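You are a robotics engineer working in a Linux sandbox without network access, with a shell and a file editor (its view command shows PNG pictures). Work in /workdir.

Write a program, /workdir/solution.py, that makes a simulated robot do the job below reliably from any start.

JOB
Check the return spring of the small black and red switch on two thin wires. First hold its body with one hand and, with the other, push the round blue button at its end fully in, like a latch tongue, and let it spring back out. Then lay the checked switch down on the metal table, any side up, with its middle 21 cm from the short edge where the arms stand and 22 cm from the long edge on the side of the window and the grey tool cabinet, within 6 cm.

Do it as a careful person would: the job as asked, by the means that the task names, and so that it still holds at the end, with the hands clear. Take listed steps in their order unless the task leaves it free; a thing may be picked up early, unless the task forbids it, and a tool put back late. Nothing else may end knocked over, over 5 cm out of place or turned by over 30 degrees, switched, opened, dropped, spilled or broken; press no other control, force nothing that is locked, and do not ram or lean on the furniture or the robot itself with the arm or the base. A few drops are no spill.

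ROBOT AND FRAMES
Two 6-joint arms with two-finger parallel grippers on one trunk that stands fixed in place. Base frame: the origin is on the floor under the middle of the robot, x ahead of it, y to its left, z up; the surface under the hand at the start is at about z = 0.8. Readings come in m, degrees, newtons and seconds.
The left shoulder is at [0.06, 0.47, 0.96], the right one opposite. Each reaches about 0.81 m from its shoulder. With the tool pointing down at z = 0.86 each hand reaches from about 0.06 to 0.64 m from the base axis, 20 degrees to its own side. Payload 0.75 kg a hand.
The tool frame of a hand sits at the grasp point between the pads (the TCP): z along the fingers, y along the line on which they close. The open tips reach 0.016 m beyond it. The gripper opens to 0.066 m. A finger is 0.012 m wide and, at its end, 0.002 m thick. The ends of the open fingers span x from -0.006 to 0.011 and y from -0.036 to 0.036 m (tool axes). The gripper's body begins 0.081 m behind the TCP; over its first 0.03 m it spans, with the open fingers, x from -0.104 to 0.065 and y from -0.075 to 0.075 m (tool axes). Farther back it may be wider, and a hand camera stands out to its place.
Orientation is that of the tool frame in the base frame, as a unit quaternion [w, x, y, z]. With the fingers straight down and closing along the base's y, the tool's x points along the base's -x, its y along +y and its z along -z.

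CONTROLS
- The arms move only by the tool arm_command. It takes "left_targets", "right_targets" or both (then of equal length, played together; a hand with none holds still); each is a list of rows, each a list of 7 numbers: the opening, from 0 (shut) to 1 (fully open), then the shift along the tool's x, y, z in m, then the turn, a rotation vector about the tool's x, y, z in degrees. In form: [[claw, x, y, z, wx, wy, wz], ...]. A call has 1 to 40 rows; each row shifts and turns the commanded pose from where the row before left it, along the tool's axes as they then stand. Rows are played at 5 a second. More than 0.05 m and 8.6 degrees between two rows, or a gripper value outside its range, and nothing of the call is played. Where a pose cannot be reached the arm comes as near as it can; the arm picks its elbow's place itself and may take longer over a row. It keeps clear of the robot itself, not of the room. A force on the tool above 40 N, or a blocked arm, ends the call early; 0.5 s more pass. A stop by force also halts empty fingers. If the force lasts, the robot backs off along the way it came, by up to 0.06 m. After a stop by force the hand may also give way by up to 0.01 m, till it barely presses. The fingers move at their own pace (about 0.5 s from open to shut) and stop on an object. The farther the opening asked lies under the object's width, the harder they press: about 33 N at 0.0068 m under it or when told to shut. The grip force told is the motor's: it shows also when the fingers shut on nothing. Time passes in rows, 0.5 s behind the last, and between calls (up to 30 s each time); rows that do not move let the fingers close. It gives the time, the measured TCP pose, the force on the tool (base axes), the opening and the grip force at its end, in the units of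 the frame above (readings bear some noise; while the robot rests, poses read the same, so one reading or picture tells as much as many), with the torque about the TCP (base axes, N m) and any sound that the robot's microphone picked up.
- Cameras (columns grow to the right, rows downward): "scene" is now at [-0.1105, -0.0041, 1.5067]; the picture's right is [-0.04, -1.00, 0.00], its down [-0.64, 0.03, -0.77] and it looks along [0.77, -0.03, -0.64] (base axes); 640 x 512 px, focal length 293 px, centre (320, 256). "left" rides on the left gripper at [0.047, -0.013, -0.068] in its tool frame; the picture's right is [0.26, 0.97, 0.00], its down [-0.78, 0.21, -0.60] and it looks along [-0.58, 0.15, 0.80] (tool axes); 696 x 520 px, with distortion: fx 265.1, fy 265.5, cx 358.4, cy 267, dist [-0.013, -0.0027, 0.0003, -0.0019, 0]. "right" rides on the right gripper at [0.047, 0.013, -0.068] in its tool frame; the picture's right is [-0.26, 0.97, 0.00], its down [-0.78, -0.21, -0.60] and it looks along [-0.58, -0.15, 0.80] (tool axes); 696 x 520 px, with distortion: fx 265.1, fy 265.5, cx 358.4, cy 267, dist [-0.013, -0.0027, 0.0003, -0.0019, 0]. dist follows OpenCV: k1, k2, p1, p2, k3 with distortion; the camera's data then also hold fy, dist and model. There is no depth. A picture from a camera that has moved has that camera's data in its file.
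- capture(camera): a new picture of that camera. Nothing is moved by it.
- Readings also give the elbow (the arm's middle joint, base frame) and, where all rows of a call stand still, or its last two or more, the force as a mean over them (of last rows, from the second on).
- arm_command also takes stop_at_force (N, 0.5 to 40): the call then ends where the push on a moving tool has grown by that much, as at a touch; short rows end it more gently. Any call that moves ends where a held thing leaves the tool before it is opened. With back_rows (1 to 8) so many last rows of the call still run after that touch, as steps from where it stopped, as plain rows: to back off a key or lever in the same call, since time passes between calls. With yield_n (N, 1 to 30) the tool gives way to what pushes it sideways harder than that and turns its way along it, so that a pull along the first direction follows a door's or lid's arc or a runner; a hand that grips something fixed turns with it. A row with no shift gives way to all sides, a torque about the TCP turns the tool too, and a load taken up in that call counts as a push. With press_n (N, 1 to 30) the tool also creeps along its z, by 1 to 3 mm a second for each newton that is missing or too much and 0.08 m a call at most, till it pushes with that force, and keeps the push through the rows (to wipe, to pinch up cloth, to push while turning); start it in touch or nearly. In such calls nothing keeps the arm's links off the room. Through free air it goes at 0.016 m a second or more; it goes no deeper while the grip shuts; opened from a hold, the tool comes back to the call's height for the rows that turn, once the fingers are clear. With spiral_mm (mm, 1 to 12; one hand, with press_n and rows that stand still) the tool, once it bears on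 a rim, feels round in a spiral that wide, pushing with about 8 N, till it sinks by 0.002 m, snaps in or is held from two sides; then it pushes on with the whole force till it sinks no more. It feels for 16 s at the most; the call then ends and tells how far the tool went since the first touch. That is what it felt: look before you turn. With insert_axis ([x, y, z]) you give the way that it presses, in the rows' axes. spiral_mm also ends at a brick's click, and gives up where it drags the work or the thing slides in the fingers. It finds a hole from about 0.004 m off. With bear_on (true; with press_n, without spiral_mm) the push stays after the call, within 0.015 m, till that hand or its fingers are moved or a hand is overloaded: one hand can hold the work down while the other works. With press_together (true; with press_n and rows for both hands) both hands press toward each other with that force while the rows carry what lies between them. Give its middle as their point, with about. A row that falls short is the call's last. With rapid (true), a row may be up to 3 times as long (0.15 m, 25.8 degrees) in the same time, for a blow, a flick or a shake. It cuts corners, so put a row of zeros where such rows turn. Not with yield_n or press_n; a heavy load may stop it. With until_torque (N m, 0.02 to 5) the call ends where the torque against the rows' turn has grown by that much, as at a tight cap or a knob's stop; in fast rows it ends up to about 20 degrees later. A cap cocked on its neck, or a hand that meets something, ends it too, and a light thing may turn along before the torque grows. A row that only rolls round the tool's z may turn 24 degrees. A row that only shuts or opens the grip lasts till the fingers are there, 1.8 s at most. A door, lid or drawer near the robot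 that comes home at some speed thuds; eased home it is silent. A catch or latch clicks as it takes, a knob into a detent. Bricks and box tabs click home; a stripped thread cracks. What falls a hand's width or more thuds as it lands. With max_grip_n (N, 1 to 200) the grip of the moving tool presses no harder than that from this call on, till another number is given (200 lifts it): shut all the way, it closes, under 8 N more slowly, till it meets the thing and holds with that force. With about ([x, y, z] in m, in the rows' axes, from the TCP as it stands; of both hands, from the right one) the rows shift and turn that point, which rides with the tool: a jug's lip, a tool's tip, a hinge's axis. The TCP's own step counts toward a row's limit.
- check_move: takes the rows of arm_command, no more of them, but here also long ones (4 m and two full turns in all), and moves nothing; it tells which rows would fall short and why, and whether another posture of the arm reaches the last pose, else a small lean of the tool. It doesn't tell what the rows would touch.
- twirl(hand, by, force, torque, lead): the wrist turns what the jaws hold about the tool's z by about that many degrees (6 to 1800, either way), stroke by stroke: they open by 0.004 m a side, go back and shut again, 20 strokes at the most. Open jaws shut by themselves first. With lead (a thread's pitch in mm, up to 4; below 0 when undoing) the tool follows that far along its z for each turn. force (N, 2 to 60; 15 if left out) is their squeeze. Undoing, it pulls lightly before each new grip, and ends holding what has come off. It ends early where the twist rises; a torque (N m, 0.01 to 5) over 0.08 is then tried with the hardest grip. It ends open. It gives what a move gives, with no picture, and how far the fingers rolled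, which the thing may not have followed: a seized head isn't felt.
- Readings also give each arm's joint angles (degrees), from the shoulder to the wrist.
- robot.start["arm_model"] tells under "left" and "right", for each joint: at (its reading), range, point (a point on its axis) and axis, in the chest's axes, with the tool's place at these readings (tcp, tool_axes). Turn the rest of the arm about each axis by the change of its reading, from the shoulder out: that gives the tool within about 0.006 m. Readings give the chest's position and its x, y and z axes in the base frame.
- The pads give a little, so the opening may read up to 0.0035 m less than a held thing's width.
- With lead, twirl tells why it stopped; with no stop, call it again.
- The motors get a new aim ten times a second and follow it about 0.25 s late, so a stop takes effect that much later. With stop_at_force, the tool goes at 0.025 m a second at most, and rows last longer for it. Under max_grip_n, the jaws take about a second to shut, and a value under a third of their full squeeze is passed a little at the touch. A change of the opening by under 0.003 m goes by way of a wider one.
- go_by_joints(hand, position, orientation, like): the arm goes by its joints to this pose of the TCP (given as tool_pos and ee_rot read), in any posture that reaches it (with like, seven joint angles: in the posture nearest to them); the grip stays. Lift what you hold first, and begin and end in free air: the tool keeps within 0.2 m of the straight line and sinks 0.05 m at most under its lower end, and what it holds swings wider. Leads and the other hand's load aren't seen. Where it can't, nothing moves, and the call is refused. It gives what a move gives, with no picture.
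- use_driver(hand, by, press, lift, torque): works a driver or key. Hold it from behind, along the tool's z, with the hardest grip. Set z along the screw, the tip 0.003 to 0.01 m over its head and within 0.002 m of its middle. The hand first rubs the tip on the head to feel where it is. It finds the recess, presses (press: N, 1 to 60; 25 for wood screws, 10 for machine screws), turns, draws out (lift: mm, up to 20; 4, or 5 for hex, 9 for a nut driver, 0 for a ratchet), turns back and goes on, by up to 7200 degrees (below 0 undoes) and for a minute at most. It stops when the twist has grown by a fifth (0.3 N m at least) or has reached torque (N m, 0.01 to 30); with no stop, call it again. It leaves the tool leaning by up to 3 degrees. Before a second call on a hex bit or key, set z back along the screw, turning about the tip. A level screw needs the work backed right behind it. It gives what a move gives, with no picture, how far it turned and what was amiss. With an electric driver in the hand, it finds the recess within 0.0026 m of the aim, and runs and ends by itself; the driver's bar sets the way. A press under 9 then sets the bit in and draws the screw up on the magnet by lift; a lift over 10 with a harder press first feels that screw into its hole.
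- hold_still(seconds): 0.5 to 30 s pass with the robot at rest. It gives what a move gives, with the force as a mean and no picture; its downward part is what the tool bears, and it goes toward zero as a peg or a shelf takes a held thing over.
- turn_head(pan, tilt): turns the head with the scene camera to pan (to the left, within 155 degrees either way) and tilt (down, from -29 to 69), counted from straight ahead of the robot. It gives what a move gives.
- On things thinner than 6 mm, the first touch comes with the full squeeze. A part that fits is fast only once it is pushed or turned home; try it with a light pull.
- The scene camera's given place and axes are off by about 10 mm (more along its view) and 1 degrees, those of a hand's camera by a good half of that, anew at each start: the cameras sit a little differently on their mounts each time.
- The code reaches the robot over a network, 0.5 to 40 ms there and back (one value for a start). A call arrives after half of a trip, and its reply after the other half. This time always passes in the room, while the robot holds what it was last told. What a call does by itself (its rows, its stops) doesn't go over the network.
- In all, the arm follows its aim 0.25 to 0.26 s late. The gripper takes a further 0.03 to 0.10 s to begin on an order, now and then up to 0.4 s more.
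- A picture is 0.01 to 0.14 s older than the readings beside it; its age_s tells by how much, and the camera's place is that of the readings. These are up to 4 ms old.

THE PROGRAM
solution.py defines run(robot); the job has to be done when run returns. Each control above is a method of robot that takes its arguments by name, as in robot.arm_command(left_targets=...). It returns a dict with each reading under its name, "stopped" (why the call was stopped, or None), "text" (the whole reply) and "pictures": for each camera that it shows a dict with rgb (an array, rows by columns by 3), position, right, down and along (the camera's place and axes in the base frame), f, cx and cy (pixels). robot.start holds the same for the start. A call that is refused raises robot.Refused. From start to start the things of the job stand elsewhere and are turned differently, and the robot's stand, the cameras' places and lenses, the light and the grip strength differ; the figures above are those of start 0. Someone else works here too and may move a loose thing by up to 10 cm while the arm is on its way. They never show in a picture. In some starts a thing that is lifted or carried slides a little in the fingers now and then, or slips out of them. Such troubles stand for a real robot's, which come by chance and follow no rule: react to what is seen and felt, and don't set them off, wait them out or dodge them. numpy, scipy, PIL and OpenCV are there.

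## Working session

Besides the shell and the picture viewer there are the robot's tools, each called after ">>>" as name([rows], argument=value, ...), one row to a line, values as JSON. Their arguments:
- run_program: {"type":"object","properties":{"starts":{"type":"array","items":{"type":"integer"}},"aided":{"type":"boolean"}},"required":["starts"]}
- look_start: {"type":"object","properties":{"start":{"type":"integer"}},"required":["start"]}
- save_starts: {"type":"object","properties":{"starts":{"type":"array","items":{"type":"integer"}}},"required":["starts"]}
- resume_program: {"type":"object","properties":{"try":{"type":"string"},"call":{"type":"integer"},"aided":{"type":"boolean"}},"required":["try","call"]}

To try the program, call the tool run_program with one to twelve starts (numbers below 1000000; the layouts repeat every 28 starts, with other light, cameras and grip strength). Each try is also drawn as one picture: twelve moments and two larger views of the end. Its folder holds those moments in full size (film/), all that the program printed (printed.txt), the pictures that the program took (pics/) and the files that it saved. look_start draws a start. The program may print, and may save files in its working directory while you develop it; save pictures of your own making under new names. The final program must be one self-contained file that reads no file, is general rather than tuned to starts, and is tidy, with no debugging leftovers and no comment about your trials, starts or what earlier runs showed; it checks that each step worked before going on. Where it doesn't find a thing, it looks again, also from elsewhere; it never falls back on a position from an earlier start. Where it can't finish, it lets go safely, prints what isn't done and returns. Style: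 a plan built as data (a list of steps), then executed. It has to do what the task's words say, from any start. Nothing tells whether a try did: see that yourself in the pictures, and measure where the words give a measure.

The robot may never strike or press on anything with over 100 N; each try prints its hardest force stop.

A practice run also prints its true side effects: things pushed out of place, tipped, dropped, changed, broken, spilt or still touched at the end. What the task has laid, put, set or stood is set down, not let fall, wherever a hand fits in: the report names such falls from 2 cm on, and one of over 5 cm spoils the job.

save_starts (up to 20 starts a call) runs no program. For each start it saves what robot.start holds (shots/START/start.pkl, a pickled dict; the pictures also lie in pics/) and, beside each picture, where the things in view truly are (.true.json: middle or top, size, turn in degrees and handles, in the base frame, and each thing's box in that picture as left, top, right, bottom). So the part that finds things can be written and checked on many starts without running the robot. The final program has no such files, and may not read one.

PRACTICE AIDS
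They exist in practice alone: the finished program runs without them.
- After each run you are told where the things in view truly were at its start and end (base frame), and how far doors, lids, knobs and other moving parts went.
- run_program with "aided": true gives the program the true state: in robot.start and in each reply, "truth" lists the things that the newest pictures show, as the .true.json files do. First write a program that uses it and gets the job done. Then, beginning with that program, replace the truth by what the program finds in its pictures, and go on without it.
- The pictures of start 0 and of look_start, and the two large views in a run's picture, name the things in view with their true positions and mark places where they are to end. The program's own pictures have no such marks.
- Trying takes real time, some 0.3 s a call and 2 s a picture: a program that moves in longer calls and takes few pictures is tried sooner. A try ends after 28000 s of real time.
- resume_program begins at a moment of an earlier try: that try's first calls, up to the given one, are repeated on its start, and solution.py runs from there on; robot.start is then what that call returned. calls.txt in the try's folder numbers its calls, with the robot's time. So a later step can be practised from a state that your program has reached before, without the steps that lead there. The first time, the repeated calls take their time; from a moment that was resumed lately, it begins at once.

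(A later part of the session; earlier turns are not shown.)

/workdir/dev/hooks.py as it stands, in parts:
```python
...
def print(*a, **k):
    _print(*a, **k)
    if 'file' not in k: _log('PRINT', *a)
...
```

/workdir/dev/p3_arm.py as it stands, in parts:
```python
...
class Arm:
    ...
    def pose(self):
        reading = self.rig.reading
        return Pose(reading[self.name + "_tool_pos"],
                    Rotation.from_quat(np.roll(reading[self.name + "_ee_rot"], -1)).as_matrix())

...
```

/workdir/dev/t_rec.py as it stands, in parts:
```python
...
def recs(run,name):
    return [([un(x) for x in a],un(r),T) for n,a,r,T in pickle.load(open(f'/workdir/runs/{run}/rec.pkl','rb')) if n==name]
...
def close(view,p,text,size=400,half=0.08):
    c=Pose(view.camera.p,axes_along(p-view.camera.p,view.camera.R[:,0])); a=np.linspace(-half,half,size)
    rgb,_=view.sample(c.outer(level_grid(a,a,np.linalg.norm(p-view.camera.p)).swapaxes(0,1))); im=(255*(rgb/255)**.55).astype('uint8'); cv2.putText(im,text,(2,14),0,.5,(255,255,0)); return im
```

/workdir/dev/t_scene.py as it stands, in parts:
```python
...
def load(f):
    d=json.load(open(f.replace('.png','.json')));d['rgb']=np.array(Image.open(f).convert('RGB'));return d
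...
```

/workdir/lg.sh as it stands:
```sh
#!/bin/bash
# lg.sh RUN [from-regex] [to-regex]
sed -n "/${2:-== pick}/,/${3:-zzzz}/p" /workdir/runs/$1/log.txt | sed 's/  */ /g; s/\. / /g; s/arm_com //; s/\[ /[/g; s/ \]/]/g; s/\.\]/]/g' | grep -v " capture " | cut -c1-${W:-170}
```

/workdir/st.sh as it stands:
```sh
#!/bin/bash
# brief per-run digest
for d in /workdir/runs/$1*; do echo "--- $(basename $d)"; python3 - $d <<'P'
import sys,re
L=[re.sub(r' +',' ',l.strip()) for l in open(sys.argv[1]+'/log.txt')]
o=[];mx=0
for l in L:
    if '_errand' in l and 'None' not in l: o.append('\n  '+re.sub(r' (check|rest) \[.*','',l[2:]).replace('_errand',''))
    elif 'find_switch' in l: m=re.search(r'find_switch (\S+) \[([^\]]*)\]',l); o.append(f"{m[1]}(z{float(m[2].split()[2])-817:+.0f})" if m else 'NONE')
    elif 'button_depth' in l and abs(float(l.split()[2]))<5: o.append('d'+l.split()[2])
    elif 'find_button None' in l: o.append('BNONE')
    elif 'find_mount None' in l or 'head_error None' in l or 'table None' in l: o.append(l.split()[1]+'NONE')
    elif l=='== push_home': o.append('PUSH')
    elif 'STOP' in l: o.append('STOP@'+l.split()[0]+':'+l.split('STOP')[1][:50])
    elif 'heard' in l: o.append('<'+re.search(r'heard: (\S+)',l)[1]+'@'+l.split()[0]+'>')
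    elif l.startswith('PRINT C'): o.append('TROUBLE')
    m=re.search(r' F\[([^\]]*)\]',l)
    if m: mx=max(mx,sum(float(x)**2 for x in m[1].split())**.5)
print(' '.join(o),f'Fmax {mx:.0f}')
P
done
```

>>> run_program(starts=[4,5,9,10,11,12,13,16], aided=true)

```text
start 4: the program ran to its end; ended at 122 s after 90 calls; force stops 0; side effects: none; picture: runs/009_start4/film.png
truly, at the start (base frame, m): panel push button middle [0.593, -0.053, 0.817], turned -174.0 degrees; blue button middle [0.557, -0.055, 0.816], slid to -0.0 (shut 0.0, open 0.004); aluminium plate top [0.4, 0.1, 0.8], turned 90.0 degrees; paper slip middle [0.373, 0.073, 0.8], its own corners [[0.407, 0.03, 0.8], [0.4, 0.12, 0.8], [0.34, 0.115, 0.8], [0.347, 0.026, 0.8]], 100% lying open; screwdriver middle [0.327, -0.247, 0.808], turned -54.0 degrees; felt pen cap middle [0.371, 0.223, 0.806], turned 37.0 degrees; slim felt pen middle [0.336, 0.268, 0.806], turned 37.0 degrees; ruler middle [0.5, -0.18, 0.801], turned -180.0 degrees; pendant cable middle [0.521, 0.029, 0.729]; button wire middle [0.599, 0.02, 0.817]; button wire middle [0.618, 0.034, 0.807]; folded cardboard strip middle [0.759, -0.191, 0.852], turned 93.0 degrees
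truly, at the end (base frame, m): panel push button middle [0.488, 0.181, 0.817], turned -174.0 degrees; blue button middle [0.453, 0.179, 0.816], slid to -0.0 (shut 0.0, open 0.004); aluminium plate top [0.4, 0.1, 0.8], turned 90.0 degrees; slim felt pen middle [0.336, 0.268, 0.806], turned 37.0 degrees; screwdriver middle [0.327, -0.247, 0.808], turned -54.0 degrees; felt pen cap middle [0.371, 0.223, 0.806], turned 37.0 degrees; ruler middle [0.5, -0.18, 0.801], turned -180.0 degrees
truly, parts that move: blue button slides from 0 (shut) to 4 (open) mm: -0 at the start, -0 to 4 on the way, -0 at the end
Could not push the blue button in and let it spring back: the switch slipped out of the fingers.
Done: the button went fully in and sprang back, and the switch lies at its place.

start 5: the program ran to its end; ended at 108 s after 77 calls; force stops 0; side effects: none; picture: runs/009_start5/film.png
truly, at the start (base frame, m): panel push button middle [0.619, -0.131, 0.817], turned -13.0 degrees; aluminium plate top [0.4, 0.0, 0.8], turned 90.0 degrees; felt pen cap middle [0.371, 0.123, 0.806], turned 37.0 degrees; slim felt pen middle [0.336, 0.168, 0.806], turned 37.0 degrees; paper slip middle [0.373, -0.027, 0.8], its own corners [[0.407, -0.07, 0.8], [0.4, 0.02, 0.8], [0.34, 0.015, 0.8], [0.347, -0.074, 0.8]], 100% lying open; screwdriver middle [0.327, -0.347, 0.808], turned -54.0 degrees; ruler middle [0.5, -0.28, 0.801], turned -180.0 degrees; button wire middle [0.574, -0.045, 0.809]; button wire middle [0.594, -0.06, 0.807]; pendant cable middle [0.521, -0.071, 0.729]; folded cardboard strip middle [0.759, -0.291, 0.852], turned 93.0 degrees
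truly, at the end (base frame, m): panel push button middle [0.494, 0.076, 0.817], turned -167.0 degrees; blue button middle [0.459, 0.07, 0.816], slid to -0.0 (shut 0.0, open 0.004); aluminium plate top [0.4, 0.0, 0.8], turned 90.0 degrees; screwdriver middle [0.327, -0.347, 0.808], turned -54.0 degrees; ruler middle [0.5, -0.28, 0.801], turned -180.0 degrees; slim felt pen middle [0.336, 0.168, 0.806], turned 37.0 degrees
truly, parts that move: blue button slides from 0 (shut) to 4 (open) mm: -0 at the start, -0 to 4 on the way, -0 at the end
Done: the button went fully in and sprang back, and the switch lies at its place.

start 9: the program ran to its end; ended at 75 s after 58 calls; force stops 0; side effects: none; picture: runs/009_start9/film.png
truly, at the start (base frame, m): panel push button middle [0.409, 0.072, 0.817], turned -112.0 degrees; blue button middle [0.394, 0.039, 0.817], slid to -0.0 (shut 0.0, open 0.004); aluminium plate top [0.4, 0.1, 0.8], turned 90.0 degrees; felt pen cap middle [0.371, 0.223, 0.806], turned 37.0 degrees; slim felt pen middle [0.336, 0.268, 0.806], turned 37.0 degrees; paper slip middle [0.376, 0.081, 0.8], its own corners [[0.394, 0.03, 0.8], [0.415, 0.118, 0.8], [0.357, 0.132, 0.8], [0.336, 0.045, 0.8]], 100% lying open; screwdriver middle [0.327, -0.247, 0.808], turned -54.0 degrees; button wire middle [0.496, 0.123, 0.806]; button wire middle [0.493, 0.107, 0.805]; ruler middle [0.5, -0.18, 0.801], turned 180.0 degrees; pendant cable middle [0.521, 0.028, 0.729]
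truly, at the end (base frame, m): panel push button middle [0.489, 0.179, 0.817], turned -171.0 degrees; aluminium plate top [0.4, 0.1, 0.8], turned 90.0 degrees; slim felt pen middle [0.336, 0.268, 0.806], turned 37.0 degrees; screwdriver middle [0.327, -0.247, 0.808], turned -54.0 degrees; felt pen cap middle [0.371, 0.223, 0.806], turned 37.0 degrees; ruler middle [0.5, -0.18, 0.801], turned 180.0 degrees
truly, parts that move: blue button slides from 0 (shut) to 4 (open) mm: -0 at the start, -0 to 4 on the way, -0 at the end
Done: the button went fully in and sprang back, and the switch lies at its place.

start 10: the program ran to its end; ended at 72 s after 57 calls; force stops 0; side effects: none; picture: runs/009_start10/film.png
truly, at the start (base frame, m): panel push button middle [0.528, -0.027, 0.817], turned -98.0 degrees; blue button middle [0.521, -0.063, 0.816], slid to -0.0 (shut 0.0, open 0.004); aluminium plate top [0.4, 0.05, 0.8], turned 90.0 degrees; screwdriver middle [0.327, -0.297, 0.808], turned -54.0 degrees; felt pen cap middle [0.371, 0.173, 0.806], turned 37.0 degrees; slim felt pen middle [0.336, 0.218, 0.806], turned 37.0 degrees; paper slip middle [0.373, 0.022, 0.8], its own corners [[0.407, -0.02, 0.8], [0.4, 0.069, 0.8], [0.34, 0.065, 0.8], [0.347, -0.025, 0.8]], 100% lying open; ruler middle [0.5, -0.23, 0.801], turned 180.0 degrees; button wire middle [0.551, 0.06, 0.807]; button wire middle [0.57, 0.053, 0.812]; pendant cable middle [0.522, -0.022, 0.729]
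truly, at the end (base frame, m): panel push button middle [0.495, 0.131, 0.817], turned -131.0 degrees; aluminium plate top [0.4, 0.05, 0.8], turned 90.0 degrees; screwdriver middle [0.327, -0.297, 0.808], turned -54.0 degrees; slim felt pen middle [0.336, 0.218, 0.806], turned 37.0 degrees; felt pen cap middle [0.371, 0.173, 0.806], turned 37.0 degrees; ruler middle [0.5, -0.23, 0.801], turned 180.0 degrees
truly, parts that move: blue button slides from 0 (shut) to 4 (open) mm: -0 at the start, -0 to 4 on the way, -0 at the end
Done: the button went fully in and sprang back, and the switch lies at its place.

start 11: the program ran to its end; ended at 115 s after 86 calls; force stops 0; side effects: none; picture: runs/009_start11/film.png
truly, at the start (base frame, m): panel push button middle [0.472, 0.062, 0.817], turned -159.0 degrees; blue button middle [0.438, 0.05, 0.816], slid to -0.0 (shut 0.0, open 0.004); aluminium plate top [0.4, 0.1, 0.8], turned 90.0 degrees; screwdriver middle [0.327, -0.247, 0.808], turned -54.0 degrees; paper slip middle [0.373, 0.072, 0.8], its own corners [[0.407, 0.03, 0.8], [0.4, 0.119, 0.8], [0.34, 0.115, 0.8], [0.347, 0.025, 0.8]], 100% lying open; ruler middle [0.5, -0.18, 0.801], turned 180.0 degrees; felt pen cap middle [0.371, 0.223, 0.806], turned 37.0 degrees; slim felt pen middle [0.336, 0.268, 0.806], turned 37.0 degrees; button wire middle [0.538, 0.112, 0.807]; pendant cable middle [0.521, 0.028, 0.729]; button wire middle [0.554, 0.118, 0.804]; folded cardboard strip middle [0.759, -0.191, 0.852], turned 93.0 degrees
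truly, at the end (base frame, m): panel push button middle [0.482, 0.182, 0.817], turned -168.0 degrees; blue button middle [0.447, 0.176, 0.816], slid to -0.0 (shut 0.0, open 0.004); aluminium plate top [0.4, 0.1, 0.8], turned 90.0 degrees; slim felt pen middle [0.336, 0.268, 0.806], turned 37.0 degrees; screwdriver middle [0.327, -0.247, 0.808], turned -54.0 degrees; felt pen cap middle [0.371, 0.223, 0.806], turned 37.0 degrees; ruler middle [0.5, -0.18, 0.801], turned 180.0 degrees
truly, parts that move: blue button slides from 0 (shut) to 4 (open) mm: -0 at the start, -0 to 4 on the way, -0 at the end
Could not push the blue button in and let it spring back: the switch slipped out of the fingers.
Could not push the blue button in and let it spring back: the switch slipped out of the fingers.
Done: the button went fully in and sprang back, and the switch lies at its place.

start 12: the program ran to its end; ended at 113 s after 81 calls; force stops 2, the hardest at 40 N; side effects: none; picture: runs/009_start12/film.png
truly, at the start (base frame, m): panel push button middle [0.497, 0.074, 0.817], turned 84.0 degrees; blue button middle [0.502, 0.11, 0.816], slid to -0.0 (shut 0.0, open 0.004); aluminium plate top [0.4, 0.1, 0.8], turned 90.0 degrees; felt pen cap middle [0.371, 0.223, 0.806], turned 37.0 degrees; slim felt pen middle [0.336, 0.268, 0.806], turned 37.0 degrees; paper slip middle [0.373, 0.072, 0.8], its own corners [[0.407, 0.03, 0.8], [0.4, 0.119, 0.8], [0.34, 0.115, 0.8], [0.347, 0.025, 0.8]], 100% lying open; screwdriver middle [0.327, -0.247, 0.808], turned -54.0 degrees; button wire middle [0.503, 0.079, 0.815]; button wire middle [0.559, 0.05, 0.804]; ruler middle [0.5, -0.18, 0.801], turned 180.0 degrees; pendant cable middle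 [0.521, 0.028, 0.729]
truly, at the end (base frame, m): panel push button middle [0.477, 0.159, 0.817], turned 170.0 degrees; blue button middle [0.442, 0.166, 0.816], slid to -0.0 (shut 0.0, open 0.004); aluminium plate top [0.4, 0.1, 0.8], turned 90.0 degrees; slim felt pen middle [0.336, 0.268, 0.806], turned 37.0 degrees; screwdriver middle [0.327, -0.247, 0.808], turned -54.0 degrees; felt pen cap middle [0.371, 0.223, 0.806], turned 37.0 degrees; ruler middle [0.5, -0.18, 0.801], turned 180.0 degrees
truly, parts that move: blue button slides from 0 (shut) to 4 (open) mm: -0 at the start, -0 to 4 on the way, -0 at the end
Could not push the blue button in and let it spring back: the switch sits askew in the fingers.
Done: the button went fully in and sprang back, and the switch lies at its place.

start 13: the program ran to its end; ended at 114 s after 80 calls; force stops 0; side effects: none; picture: runs/009_start13/film.png
truly, at the start (base frame, m): panel push button middle [0.582, -0.096, 0.817], turned -79.0 degrees; aluminium plate top [0.4, 0.05, 0.8], turned 90.0 degrees; screwdriver middle [0.327, -0.297, 0.808], turned -54.0 degrees; ruler middle [0.5, -0.23, 0.801], turned -180.0 degrees; paper slip middle [0.373, 0.023, 0.8], its own corners [[0.407, -0.02, 0.8], [0.4, 0.07, 0.8], [0.34, 0.065, 0.8], [0.347, -0.024, 0.8]], 100% lying open; felt pen cap middle [0.371, 0.173, 0.806], turned 37.0 degrees; slim felt pen middle [0.336, 0.218, 0.806], turned 37.0 degrees; button wire middle [0.591, 0.003, 0.806]; button wire middle [0.583, 0.016, 0.808]; pendant cable middle [0.521, -0.021, 0.729]; folded cardboard strip middle [0.759, -0.241, 0.852], turned 93.0 degrees
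truly, at the end (base frame, m): panel push button middle [0.49, 0.125, 0.817], turned -174.0 degrees; blue button middle [0.454, 0.122, 0.814], slid to -0.0 (shut 0.0, open 0.004); aluminium plate top [0.4, 0.05, 0.8], turned 90.0 degrees; screwdriver middle [0.327, -0.297, 0.808], turned -54.0 degrees; slim felt pen middle [0.336, 0.218, 0.806], turned 37.0 degrees; ruler middle [0.5, -0.23, 0.801], turned -180.0 degrees; felt pen cap middle [0.371, 0.173, 0.806], turned 37.0 degrees
truly, parts that move: blue button slides from 0 (shut) to 4 (open) mm: -0 at the start, -0 to 4 on the way, -0 at the end
Done: the button went fully in and sprang back, and the switch lies at its place.

start 16: the program ran to its end; ended at 103 s after 77 calls; force stops 0; side effects: none; picture: runs/009_start16/film.png
truly, at the start (base frame, m): panel push button middle [0.612, -0.154, 0.818], turned -104.0 degrees; aluminium plate top [0.4, 0.0, 0.8], turned 90.0 degrees; felt pen cap middle [0.371, 0.123, 0.806], turned 37.0 degrees; slim felt pen middle [0.336, 0.168, 0.806], turned 37.0 degrees; paper slip middle [0.373, -0.027, 0.8], its own corners [[0.407, -0.07, 0.8], [0.4, 0.02, 0.8], [0.34, 0.015, 0.8], [0.347, -0.074, 0.8]], 100% lying open; button wire middle [0.579, -0.055, 0.814]; screwdriver middle [0.327, -0.347, 0.808], turned -54.0 degrees; button wire middle [0.584, -0.075, 0.811]; pendant cable middle [0.519, -0.07, 0.729]; ruler middle [0.5, -0.28, 0.801], turned -180.0 degrees
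truly, at the end (base frame, m): panel push button middle [0.49, 0.073, 0.817], turned -179.0 degrees; blue button middle [0.454, 0.072, 0.814], slid to -0.0 (shut 0.0, open 0.004); aluminium plate top [0.4, 0.0, 0.8], turned 90.0 degrees; screwdriver middle [0.327, -0.347, 0.808], turned -54.0 degrees; ruler middle [0.5, -0.28, 0.801], turned -180.0 degrees; slim felt pen middle [0.336, 0.168, 0.806], turned 37.0 degrees
truly, parts that move: blue button slides from 0 (shut) to 4 (open) mm: -0 at the start, -0 to 4 on the way, -0 at the end
Done: the button went fully in and sprang back, and the switch lies at its place.
```

```bash
cd /workdir && ./st.sh 009; ./lg.sh 009_start11 '== pick' '== aim' | grep -v "^ err" | head -90
```

```text
--- 009_start10
1.17(z+0) 
  check left flip0 lean 40 roll 10 skew 0 cost 1.7/2.6 d 0.593 j7 80>121>124 1.28(z-1) 1.12(z-0) d0.3 d0.3 PUSH <click@44> d0.0 1.48(z+0) Fmax 31
--- 009_start11
1.22(z+0) 
  check left flip1 lean 5 roll 5 skew -0 cost 0.1/0.7 d 0.569 j7 -59>-99>-42 1.66(z-3) 1.66(z-1) STOP@31: row 9 (left hand): the held thing left the tool;  TROUBLE 1.27(z+0) 
  check left flip1 lean -0 roll 5 skew -0 cost 0.1/0.7 d 0.567 j7 -66>-108>-45 1.65(z-3) 1.64(z-1) STOP@44: row 9 (left hand): the held thing left the tool;  TROUBLE 1.25(z+0) 
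  check left flip1 lean -0 roll 5 skew -0 cost 0.1/0.8 d 0.566 j7 -64>-108>-45 1.65(z-3) 1.66(z-2) d-0.0 d0.0 PUSH <click@73> d0.4 1.27(z+0) Fmax 29
--- 009_start12
1.13(z+0) 
  check left flip1 lean -5 roll -5 skew -0 cost 0.1/1.6 d 0.573 j7 52>-117>-56 1.38(z-3) 1.51(z-2) d0.3 TROUBLE 1.11(z+0) 
  check left flip1 lean 20 roll 0 skew -0 cost 0.1/0.6 d 0.537 j7 -115>-89>-40 1.61(z+0) 1.59(z+2) d0.3 d0.2 PUSH <click@65> d0.1 STOP@73: row 14 (left hand): 40 N T[484, 155, 842] -166 2  STOP@74: row 4 (left hand): 40 N T[488, 160, 850] -168 2 B 1.41(z+0) Fmax 38
--- 009_start13
1.10(z+0) 
  fetch right flip0 lean -36 roll 5 skew -10 cost 0.8/1.3 d 0.580 j7 95>166 1.55(z-7) 1.56(z-5) 1.11(z+0) 
  fetch right flip1 lean -20 roll 0 skew -0 cost 0.1/0.3 d 0.549 j7 20>33 1.62(z-5) 1.54(z-4) 1.18(z+0) 
  check left flip1 lean -0 roll 10 skew -0 cost 0.4/1.1 d 0.570 j7 -70>-120>-47 1.56(z-8) 1.55(z-3) d0.2 d0.1 PUSH <click@66> d0.4 1.23(z+0) Fmax 31
--- 009_start16
0.76(z+0) 
  fetch right flip1 lean -24 roll 5 skew -0 cost 0.3/0.8 d 0.573 j7 -51>58 1.52(z-2) 1.49(z-4) 1.44(z-2) 0.99(z+0) 
  check left flip1 lean -5 roll 5 skew -0 cost 0.3/1.2 d 0.580 j7 -58>-115>-42 1.63(z-3) 1.61(z-1) d0.1 d0.1 PUSH <click@64> d0.4 1.01(z+0) Fmax 30
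--- 009_start4
1.20(z+0) 
  fetch right flip0 lean -36 roll 0 skew -0 cost 0.4/0.4 d 0.578 j7 -129>-128 1.63(z+1) 1.65(z+0) 1.63(z+1) 1.32(z+0) 
  check left flip1 lean -0 roll 0 skew -0 cost 0.1/0.7 d 0.575 j7 -71>-108>-48 1.64(z-6) 1.65(z-5) STOP@48: row 10 (left hand): the held thing left the tool; TROUBLE 1.31(z+0) 
  check left flip1 lean -0 roll 5 skew -0 cost 0.1/0.8 d 0.572 j7 -56>-109>-45 1.65(z-7) 1.69(z-5) d0.0 d0.1 d3.3 PUSH <click@76> d0.3 1.25(z+0) Fmax 36
--- 009_start5
1.25(z+0) 
  fetch right flip1 lean 36 roll 0 skew -0 cost 0.4/2.0 d 0.571 j7 -114>94 1.59(z-4) 1.49(z-3) 1.28(z+0) 
  check left flip1 lean -10 roll -5 skew -0 cost 0.4/2.1 d 0.583 j7 16>-120>-62 1.26(z-3) 1.20(z-2) d0.0 d0.1 PUSH <click@63> d0.3 1.44(z+0) Fmax 34
--- 009_start9
1.14(z+0) 
  check left flip1 lean 20 roll 0 skew -0 cost 0.1/0.6 d 0.506 j7 -97>-87>-38 1.56(z-6) 1.57(z-5) d0.1 d0.0 PUSH <click@44> d0.2 1.30(z+0) Fmax 35
== pick
 # find_switch 1.22 [469.7 72.4 817] yaw -160 pitch 0 roll 0 (0.3s)
 # check_errand left flip1 lean 5 roll 5 skew -0 cost 0.1/0.7 d 0.569 j7 -59>-99>-42 check [491 59 852] yaw -90 pitch 32 roll 0 rest [481 189 817] yaw -165 pitch 0 roll 0
 22 27.9 go_by_j left n0 [476.6 82.5 951.8] F[-22 18 -6] o66.0 T[472, 62, 817] -159 0 B-0.0
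 23 29.1 left n4 [476.4 78 882.1] F[-8 6 2] o66.0 T[472, 62, 817] -159 0 B-0.0
 # find_switch 1.66 [468.5 68 814] yaw -158 pitch 1 roll 2 (1.2s)
 25 32.2 left n7 [472.5 71.7 827.9] F[3 -3 5] o66.0 T[472, 62, 817] -159 0 B-0.0
 # find_switch 1.66 [471.8 67.6 816.4] yaw -158 pitch 3 roll 3 (1.1s)
 27 34.3 left n2 [473.6 70.1 824.1] F[-12 11 2] o66.0 T[472, 62, 817] -159 0 B-0.0
 28 35.2 left n2 [475.4 70.4 824.9] F[-18 17 1] o66.0 T[472, 62, 817] -159 0 B-0.0
 29 36.5 left n3 [475.9 70.1 824.9] F[-8 7 2] o36.5 T[472, 63, 817] -159 0 B-0.0
 30 37.6 right n1 [300.6 -497.7 1044.7] F[1 1 -5] o0.0 T[472, 63, 817] -159 0 B-0.0
== carry
 31 39.7 left n19 [482.2 70.9 860.5] F[-16 13 0] o0.0 STOP row 9 (left hand): the held thing left the tool; the commanded pose is T[477, 57, 817] -156 0 B-0.0
PRINT Could not push the blue button in and let it spring back: the switch slipped out of the fingers.
== let_go
 32 41.5 left n2 [481.9 71.3 861.2] F[-14 11 -3] o66.0 T[477, 57, 817] -156 0 B-0.0
 33 43.4 left n7 [486.2 75.7 967.5] F[-22 17 -7] o66.0 T[477, 57, 817] -156 0 B-0.0
 34 45.6 go_by_j left n0 [302.9 497.2 1045.2] F[10 0 5] o66.0 T[477, 57, 817] -156 0 B-0.0
 35 46.9 right n2 [300.9 -497.8 1045.1] F[1 -0 -0] o66.0 T[477, 57, 817] -156 0 B-0.0
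== pick
 # find_switch 1.27 [475 66.6 817] yaw -156 pitch 0 roll 0 (0.4s)
 # check_errand left flip1 lean -0 roll 5 skew -0 cost 0.1/0.7 d 0.567 j7 -66>-108>-45 check [491 59 852] yaw -90 pitch 32 roll 0 rest [481 189 817] yaw -165 pitch 0 roll
 37 50.1 go_by_j left n0 [476.6 75.6 951.9] F[-21 19 -6] o66.0 T[477, 57, 817] -156 0 B-0.0
 38 51.4 left n4 [476.8 72.7 881.1] F[4 -2 4] o66.0 T[477, 57, 817] -156 0 B-0.0
 # find_switch 1.65 [473 63.4 813.8] yaw -155 pitch 3 roll 2 (1.0s)
 40 54.3 left n7 [478.7 63.9 828.2] F[3 -3 6] o66.0 T[477, 57, 817] -156 0 B-0.0
 # find_switch 1.64 [476.5 63.1 815.6] yaw -155 pitch 3 roll 3 (0.5s)
 42 56.2 left n3 [478.4 64.3 826.9] F[-11 11 3] o35.5 T[477, 57, 818] -155 2 B-0.0
 43 57.3 right n1 [300.7 -497.8 1045] F[-2 0 -2] o0.0 T[477, 57, 818] -156 2 B-0.0
== carry
 44 59.5 left n19 [484.8 69.4 858.4] F[-14 12 -2] o0.0 STOP row 9 (left hand): the held thing left the tool; the commanded pose is T[476, 58, 817] -157 0 B-0.0
PRINT Could not push the blue button in and let it spring back: the switch slipped out of the fingers.
== let_go
 45 61.2 left n2 [484.3 69.3 858.6] F[-9 8 -1] o66.0 T[476, 58, 817] -157 0 B-0.0
 46 63.0 left n6 [485 74.6 967.4] F[-20 16 -7] o66.0 T[476, 58, 817] -157 0 B-0.0
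 47 65.2 go_by_j left n0 [303.1 497.2 1045.7] F[11 -0 4] o66.0 T[476, 58, 817] -157 0 B-0.0
 48 66.5 right n2 [300.8 -498 1045.4] F[-4 0 -2] o66.0 T[476, 58, 817] -157 0 B-0.0
== pick
 # find_switch 1.25 [474.7 68.6 817] yaw -158 pitch 0 roll 0 (0.5s)
 # check_errand left flip1 lean -0 roll 5 skew -0 cost 0.1/0.8 d 0.566 j7 -64>-108>-45 check [491 59 852] yaw -90 pitch 32 roll 0 rest [481 189 817] yaw -165 pitch 0 roll
 50 69.7 go_by_j left n0 [476.5 77.1 951.9] F[-20 20 -6] o66.0 T[476, 58, 817] -157 0 B-0.0
 51 71.0 left n4 [477.3 73.2 879.1] F[3 -2 5] o66.0 T[476, 58, 817] -157 0 B-0.0
 # find_switch 1.65 [472.8 64.2 813.7] yaw -157 pitch 3 roll 2 (1.0s)
 53 74.0 left n7 [475.8 66.9 826.6] F[2 -1 6] o66.0 T[476, 58, 817] -157 0 B-0.0
 # find_switch 1.66 [476.3 64.1 815.4] yaw -157 pitch 3 roll 3 (0.6s)
 55 75.5 left n2 [478.4 69.6 821.6] F[-18 16 3] o66.0 T[476, 58, 817] -157 0 B-0.0
 56 76.4 left n2 [479.7 66.8 824.2] F[-18 18 -1] o66.0 T[476, 58, 817] -157 0 B-0.0
 57 77.9 left n3 [479.6 66.3 824.6] F[-1 2 5] o36.5 T[476, 58, 817] -157 0 B-0.0
 58 79.0 right n1 [301 -498 1045.6] F[1 1 -1] o0.0 T[476, 58, 817] -157 0 B-0.0
== carry
 59 83.5 left n20 [491.5 68.2 856.3] F[17 -11 -5] o36.5 T[490, 60, 850] -92 33 B-0.0
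 60 85.6 go_by_j right n0 [437.7 -25.7 949.9] F[-14 -10 2] o0.0 T[490, 61, 850] -92 33 B-0.0
 61 86.8 right n3 [447.2 -2.3 933.6] F[-12 -11 3] o0.0 T[490, 61, 850] -92 33 B-0.0
 # find_button [494.3 25.7 875.1] moved [-1.4 -3 -2.7] turned [2.3 0.2 -0] true [1.9 6.4 2.5] [1.7 0.8] (0.0s)
 # button_depth -0.0 (0.0s)
 63 87.8 right n2 [442.8 -4.1 921.5] F[16 11 -6] o0.0 T[490, 61, 851] -92 33 B-0.0
 64 88.7 right n2 [438.4 -4.3 926.1] F[13 11 -6] o0.0 T[491, 61, 851] -92 33 B-0.0
 # find_button [494.8 24.7 875.6] moved [0.1 -0.6 -1.1] turned [-0.3 -0 0] true [1.8 7 3.6] [1.8 0.6] (0.0s)
 # button_depth 0.0 (0.0s)
== aim
```

```bash
cd /workdir && cat > dev/t_conf.py <<'E'
import re,glob,sys,pickle,numpy as np
np.set_printoptions(precision=0,suppress=True)
for d in sorted(glob.glob('runs/'+sys.argv[1]+'*')):
    L=[re.sub(r' +',' ',l.strip()) for l in open(d+'/log.txt')]
    tb=[l for l in L if 'find_table [' in l][-1]
    c=np.array(re.search(r'\[([^\]]*)\]',tb)[1].split(),float); yaw=float(re.search(r'yaw (\S+)',tb)[1]); w=float(re.search(r' w (\S+)',tb)[1])
    R=pickle.load(open(d+'/rec.pkl','rb'))
    fs=[r for r in R if r[0]=='find_switch'][-1]
    T=fs[3]; sw=np.array(T['panel push button']['centre'])*1000
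    pl=T['aluminium plate']; y0=1000*(pl.get('top') or pl.get('centre'))[1]
    est=1000*fs[2][2]
    print(d[5:],'corner err',(c[:2]-[270,y0+300]),'yaw',yaw,'w',w,'switch err',(est-sw)[:2],'true miss',(sw[:2]-[480,y0+80]))
E
python3 dev/t_conf.py 00; ./lg.sh 009_start12 '== pick' '== aim' | grep -v "^ err" | head -40
```

```text
== pick
 # find_switch 1.13 [492.3 65.9 817] yaw 85 pitch 0 roll 0 (0.3s)
 # check_errand left flip1 lean -5 roll -5 skew -0 cost 0.1/1.6 d 0.573 j7 52>-117>-56 check [491.9 31.1 852] yaw -90 pitch 32 roll 0 rest [478.5 160.7 817] yaw -165 pitc
 22 25.4 go_by_j left n0 [487.6 69.2 952.2] F[-22 21 -8] o65.9 T[497, 74, 817] 84 0
 23 26.7 left n4 [488.3 65.9 878.6] F[-10 10 1] o65.9 T[497, 74, 817] 84 0
 # find_switch 1.38 [496.3 71.4 814] yaw 83 pitch -3 roll 2 (1.0s)
 25 29.7 left n7 [495 66.7 830.8] F[2 -3 5] o65.9 T[497, 74, 817] 84 0 B-0.0
 # find_switch 1.51 [497.8 73.2 815.3] yaw 84 pitch -2 roll 4 (0.7s)
 27 31.2 left n2 [497.1 71.4 824.5] F[-16 14 1] o65.9 T[497, 74, 817] 84 0 B-0.0
 28 32.2 left n2 [497 70.5 825.8] F[-1 2 -8] o65.9 T[497, 74, 817] 84 0 B-0.0
 29 33.5 left n3 [496.8 68.5 828.7] F[9 -7 0] o35.5 T[499, 73, 818] 85 0 B-0.0
 30 34.7 right n1 [301 -497.7 1044.4] F[9 0 4] o0.0 T[498, 73, 818] 85 0 B-0.0
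== carry
 31 41.6 left n32 [501.3 51.8 853.4] F[26 -13 -5] o35.7 T[500, 46, 841] -85 15 B-0.0
 32 43.7 go_by_j right n0 [450.6 -47.4 950.3] F[-14 -11 1] o0.0 T[500, 46, 842] -85 15 B-0.0
 33 44.8 right n3 [455.7 -24.8 917.5] F[-14 -12 2] o0.0 T[500, 46, 842] -85 15 B-0.0
 # find_button [496.3 15.8 843.5] moved [15.4 5.7 18.7] turned [-4.7 -14 -0] true [-4.6 -4.6 -11.1] [-3.3 -1.2] (0.0s)
 # button_depth 0.3 (0.0s)
 35 46.4 right n5 [453.4 -51.7 969.6] F[14 10 -3] o0.0 T[500, 46, 842] -85 15 B-0.0
 36 48.5 go_by_j right n0 [303.7 -497.1 1045.3] F[11 -1 5] o0.0 T[500, 46, 843] -85 15 B-0.0
 37 49.6 right n1 [302.5 -498.1 1045.4] F[10 -0 2] o65.7 T[501, 46, 843] -85 15 B-0.0
PRINT Could not push the blue button in and let it spring back: the switch sits askew in the fingers.
== let_go
 38 50.5 right n2 [302.4 -498.2 1045.3] F[8 1 2] o65.7 T[501, 46, 843] -85 15 B-0.0
== carry
 39 53.0 left n10 [490.8 86.6 847.7] F[-22 22 -2] o35.7 T[493, 86, 838] -84 18 B-0.0
 40 54.4 left n4 [491.4 86.2 830.4] F[-8 9 11] o35.3 T[494, 86, 821] -85 11 B-0.0
 41 55.5 left n2 [490.2 87.3 819.2] F[-22 22 2] o65.9 T[491, 84, 818] -95 4 B-0.0
 42 58.0 left n10 [476.9 96.9 964.6] F[7 -5 -4] o65.9 T[491, 84, 818] -95 4 B-0.0
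 43 58.9 left n2 [476.5 97.3 963.6] F[16 -15 2] o65.9 T[491, 84, 818] -95 4 B-0.0
 44 61.5 go_by_j left n0 [302 497.8 1044.1] F[12 0 5] o65.9 T[491, 84, 818] -95 4 B-0.0
== pick
 # find_switch 1.11 [483.1 72.5 817] yaw -93 pitch 0 roll 0 (0.3s)
 # check_errand left flip1 lean 20 roll 0 skew -0 cost 0.1/0.6 d 0.537 j7 -115>-89>-40 check [491.9 31.1 852] yaw -110 pitch 22 roll 0 rest [478.5 160.7 817] yaw -170 pit
 46 64.9 go_by_j left n0 [482.8 100.9 952.9] F[-16 12 -3] o65.9 T[491, 84, 818] -95 4 B-0.0
 47 66.5 left n5 [483.1 88.7 877.8] F[3 -1 6] o65.9 T[491, 84, 818] -95 4 B-0.0
 # find_switch 1.61 [488.2 80.6 817.5] yaw -93 pitch 1 roll 4 (1.0s)
 49 69.4 left n7 [489.3 88.2 825.5] F[3 -2 6] o65.9 T[491, 84, 818] -95 4 B-0.0
 # find_switch 1.59 [489.8 82.8 818.7] yaw -94 pitch 1 roll 5 (0.5s)
 51 71.4 left n3 [489.3 87.7 824.9] F[12 -7 8] o34.7 T[488, 84, 818] -94 4 B-0.0Traceback (most recent call last):
  File "/workdir/dev/t_conf.py", line 4, in <module>
    L=[re.sub(r' +',' ',l.strip()) for l in open(d+'/log.txt')]
                                            ~~~~^^^^^^^^^^^^^^
FileNotFoundError: [Errno 2] No such file or directory: 'runs/002_start0/log.txt'
```

```bash
cd /workdir && python3 dev/t_conf.py 008; python3 dev/t_conf.py 009; cat dev/t_rec.py; ls runs/009_start12 runs/009_start12/pics runs/009_start12/film
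```

```text
008_start14 corner err [ 0. -1.] yaw 1.0 w 0.705 switch err [-1.  5.] true miss [ 33. -21.]
008_start15 corner err [10. -8.] yaw 0.0 w 0.705 switch err [ 5. -6.] true miss [ 7. -8.]
008_start3 corner err [18. -4.] yaw -1.0 w 0.716 switch err [14. -7.] true miss [  9. -19.]
008_start7 corner err [14.  1.] yaw -1.0 w 0.692 switch err [6. 3.] true miss [13. -2.]
008_start8 corner err [  5. -10.] yaw 1.0 w 0.701 switch err [1. 0.] true miss [  8. -10.]
009_start10 corner err [16.  7.] yaw -1.0 w 0.708 switch err [9. 3.] true miss [15.  1.]
009_start11 corner err [1. 9.] yaw 0.0 w 0.711 switch err [-0. 11.] true miss [2. 2.]
009_start12 corner err [ -7. -25.] yaw 2.0 w 0.698 switch err [-11. -11.] true miss [ -3. -21.]
009_start13 corner err [10.  2.] yaw 0.0 w 0.711 switch err [7. 2.] true miss [10. -5.]
009_start16 corner err [10. -5.] yaw 0.0 w 0.708 switch err [ 5. -4.] true miss [10. -7.]
009_start4 corner err [9. 8.] yaw -1.0 w 0.717 switch err [5. 5.] true miss [8. 1.]
009_start5 corner err [10. -5.] yaw 0.0 w 0.711 switch err [ 6. -2.] true miss [14. -4.]
009_start9 corner err [ 7. -3.] yaw 0.0 w 0.714 switch err [1. 1.] true miss [ 9. -1.]
import sys; sys.path.insert(0,'/workdir/dev')
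from t_scene import *
def un(x):
    if isinstance(x,tuple) and x and isinstance(x[0],str):
        if x[0]=='pose': return Pose(x[1],x[2])
        if x[0]=='sight': return Sighting(x[1],Pose(x[2],x[3]))
        if x[0]=='view':
            v=View.__new__(View); v.n=x[1]; v.rgb=cv2.imdecode(x[2],1).astype(np.float32); v.camera=Pose(x[3],x[4]); v.focal,v.centre,v.dist=x[5:8]; v.usable=cv2.imdecode(x[8],0).astype(np.float32); return v
    return x
def recs(run,name):
    return [([un(x) for x in a],un(r),T) for n,a,r,T in pickle.load(open(f'/workdir/runs/{run}/rec.pkl','rb')) if n==name]
def small(v,k=.5,text=''):
    im=cv2.resize((255*(v.rgb/255)**.8).astype('uint8'),(int(696*k),int(520*k)),interpolation=cv2.INTER_AREA); cv2.putText(im,text,(2,14),0,.5,(255,255,0)); return im
def shares(view,pose,size=240,half=0.06):
    p=Patch(view,pose.p,0.0005); a=np.arange(-p.half,p.half+1)*p.grain
    rgb,seen=view.sample(p.camera.outer(level_grid(a,a,p.range).swapaxes(0,1))); k,r,b=colour_shares(rgb,seen)
    im=(255*np.stack([1-k-b,1-k-r-b,1-k-r],-1).clip(0,1)).astype('uint8'); im[~seen]=(120,120,0); l=p.draw(pose)
    im[(l!=np.roll(l,1,0))|(l!=np.roll(l,1,1))]=(0,255,0); k=p.half-int(half/p.grain); return cv2.resize(im[k:-k,k:-k],(size,size))
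def close(view,p,text,size=400,half=0.08):
    c=Pose(view.camera.p,axes_along(p-view.camera.p,view.camera.R[:,0])); a=np.linspace(-half,half,size)
    rgb,_=view.sample(c.outer(level_grid(a,a,np.linalg.norm(p-view.camera.p)).swapaxes(0,1))); im=(255*(rgb/255)**.55).astype('uint8'); cv2.putText(im,text,(2,14),0,.5,(255,255,0)); return im
runs/009_start12:
calls.txt
film
film.png
log.txt
pics
printed.txt
rec.pkl
solution.py

runs/009_start12/film:
00_0s.png
01_6s.png
02_16s.png
03_22s.png
04_35s.png
05_48s.png
06_62s.png
07_69s.png
08_81s.png
09_98s.png
10_110s.png
11_113s.png

runs/009_start12/pics:
000_left.json
000_left.png
000_right.json
000_right.png
000_scene.json
000_scene.png
006_scene.json
006_scene.png
010_left.json
010_left.png
011_scene.json
011_scene.png
018_right.json
018_right.png
019_scene.json
019_scene.png
022_scene.json
022_scene.png
023_scene.json
023_scene.png
026_left.json
026_left.png
029_left.json
029_left.png
039_right.json
039_right.png
053_scene.json
053_scene.png
056_left.json
056_left.png
059_left.json
059_left.png
066_right.json
066_right.png
069_right.json
069_right.png
073_right.json
073_right.png
076_right.json
076_right.png
082_right.json
082_right.png
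097_scene.json
097_scene.png
```

View /workdir/runs/009_start12/film.png

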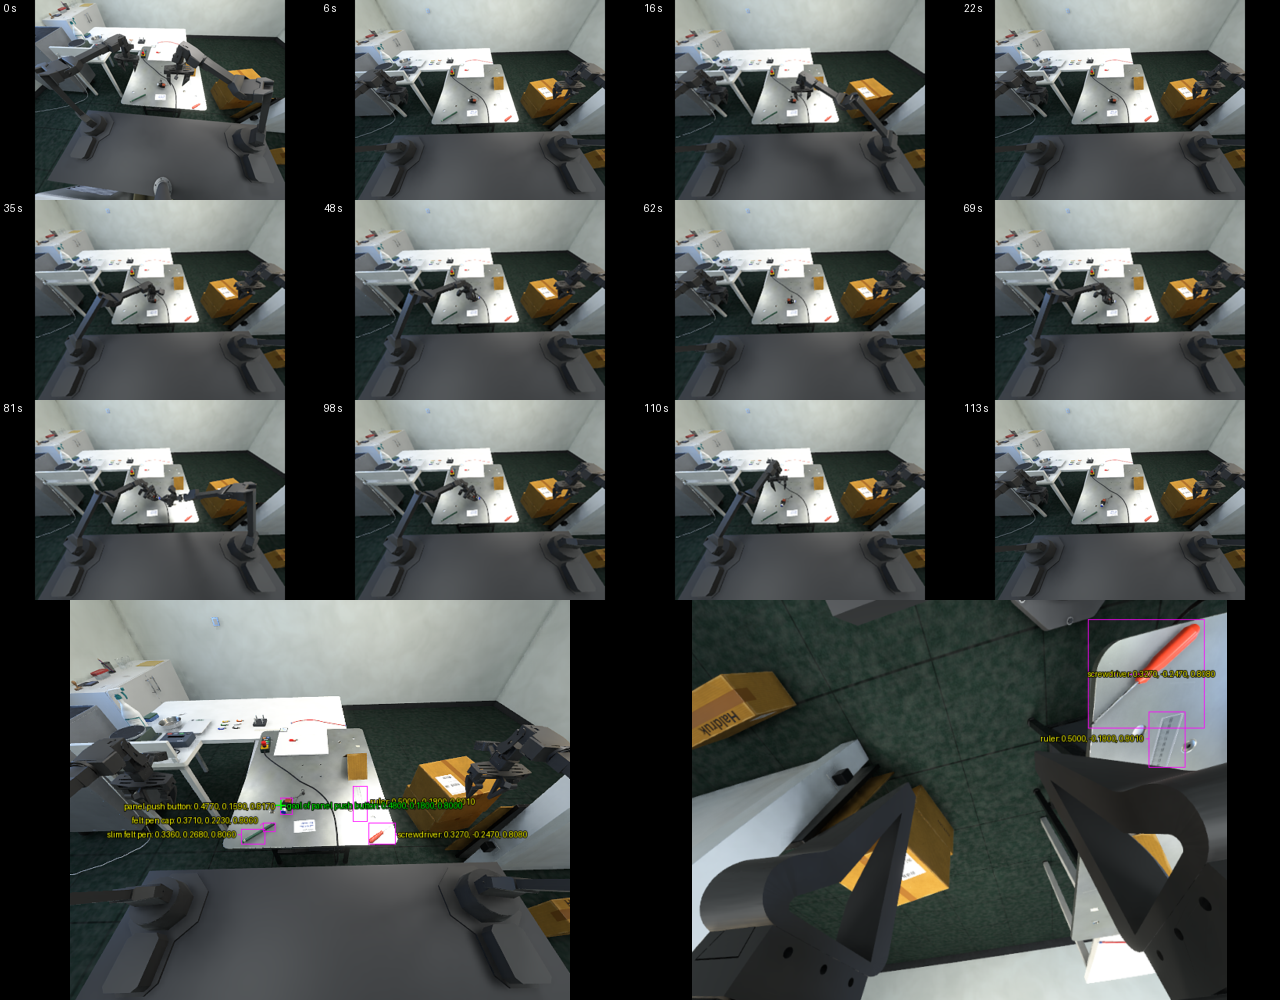

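```bash
cd /workdir && cat dev/t_scene.py | head -40; cat > dev/t_w.py <<'E'
from t_rec import *
ims=[]
for run,idx in (('008_start3',1),('009_start5',1),('009_start5',4),('007_start6',1),('008_start7',1),('008_start8',1),('009_start12',1),('009_start12',4),('008_start14',1)):
    a,r,T=recs(run,'find_switch')[idx]
    ims.append(close(a[0],r.pose.p,f'{run} {a[0].n}',420,0.085))
im=np.vstack([np.hstack(ims[i:i+3]) for i in (0,3,6)]); cv2.imwrite('/workdir/v/a.png',im[...,::-1])
E
cd dev && python3 t_w.py
```

```text
exec(open('/workdir/dev/p1_geom.py').read()+open('/workdir/dev/p2_vision.py').read())
import pickle,json,time,glob
from PIL import Image
np.set_printoptions(precision=1,suppress=True)
def load(f):
    d=json.load(open(f.replace('.png','.json')));d['rgb']=np.array(Image.open(f).convert('RGB'));return d
def truth(s,name):
    for c in ('scene','left','right'):
        for t in json.load(open(f'/workdir/shots/{s}/pics/000_{c}.true.json'))['things']:
            if t['name']==name: return t
def overlay(view,pose,text,size=240,half=0.06):
    p=Patch(view,pose.p,0.0005); a=np.arange(-p.half,p.half+1)*p.grain
    rgb,_=view.sample(p.camera.outer(level_grid(a,a,p.range).swapaxes(0,1))); im=(255*(rgb/255)**.7).astype('uint8'); l=p.draw(pose)
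    e=(l!=np.roll(l,1,0))|(l!=np.roll(l,1,1)); im[e]=(0,255,0); k=p.half-int(half/p.grain); im=cv2.resize(im[k:-k,k:-k],(size,size))
    cv2.putText(im,text,(2,12),0,.4,(255,255,0)); return im
def sheet(t,cols,f='/workdir/v/a.png'):
    t=t+[0*t[0]]*(-len(t)%cols); cv2.imwrite(f,np.vstack([np.hstack(t[i:i+cols]) for i in range(0,len(t),cols)])[...,::-1])
if __name__=='__main__':
    tiles=[];mounts={};tables={}
    for s in range(18):
        d=pickle.load(open(f'/workdir/shots/{s}/start.pkl','rb')); v=View(d['pictures']['scene']); y0=truth(s,'aluminium plate')['top'][1]; t=truth(s,'panel push button')
        T=tables[s]=Table(Pose([.27,y0+.3,.8],np.eye(3)),.7); tb=find_table(v); t0=time.time(); sw=find_switch(v,tb.spot(*WIRE_OUTLET),.24)
        for h in ('left','right'):
            tool=Pose(d[h+'_tool_pos'],Rotation.from_quat(np.roll(d[h+'_ee_rot'],-1)).as_matrix()); vv=View(d['pictures'][h]); mounts[s,h]=(find_mount(vv,tool,.066),vv.camera.inverse()@tool)
        print(s,tb and (1000*(tb.spot(*PLACE)-T.spot(*PLACE)),round(tb.corner.yaw,1),round(float(tb.width),3)),sw and (round(float(sw.score),2),1000*(sw.pose.p-t['centre']),round((sw.pose.yaw-t['yaw']+180)%360-180)),round(time.time()-t0,1),[mounts[s,h][0] is not None for h in ('left','right')])
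        if sw: tiles.append(overlay(v,sw.pose,str(s)))
    for f in sorted(glob.glob('/workdir/runs/00[23]*/pics/*.png')):
        if '000_' in f or '038_' in f: continue
        s=int(f.split('start')[1].split('/')[0]); h=f.split('_')[-1][:-4]; t=truth(s,'panel push button')
        if h=='scene': v=View(load(f)); tb=find_table(v); print(tb and (1000*(tb.spot(*PLACE)-tables[s].spot(*PLACE)),round(tb.corner.yaw,1),round(float(tb.width),3)))
        else:
            v=View(load(f),mounts[s,h][0]); hide_fingers(v,View(load(f)).camera@mounts[s,h][1],.066)
        t0=time.time(); sw=find_switch(v,tb.spot(*WIRE_OUTLET),.24) if h=='scene' else find_switch(v,np.array(t['centre']),.14)
        print(f[14:],sw and (round(float(sw.score),2),1000*(sw.pose.p-t['centre']),round((sw.pose.yaw-t['yaw']+180)%360-180)),round(time.time()-t0,1))
        if sw: tiles.append(overlay(v,sw.pose,f[18:]))
    sheet(tiles,8)
```

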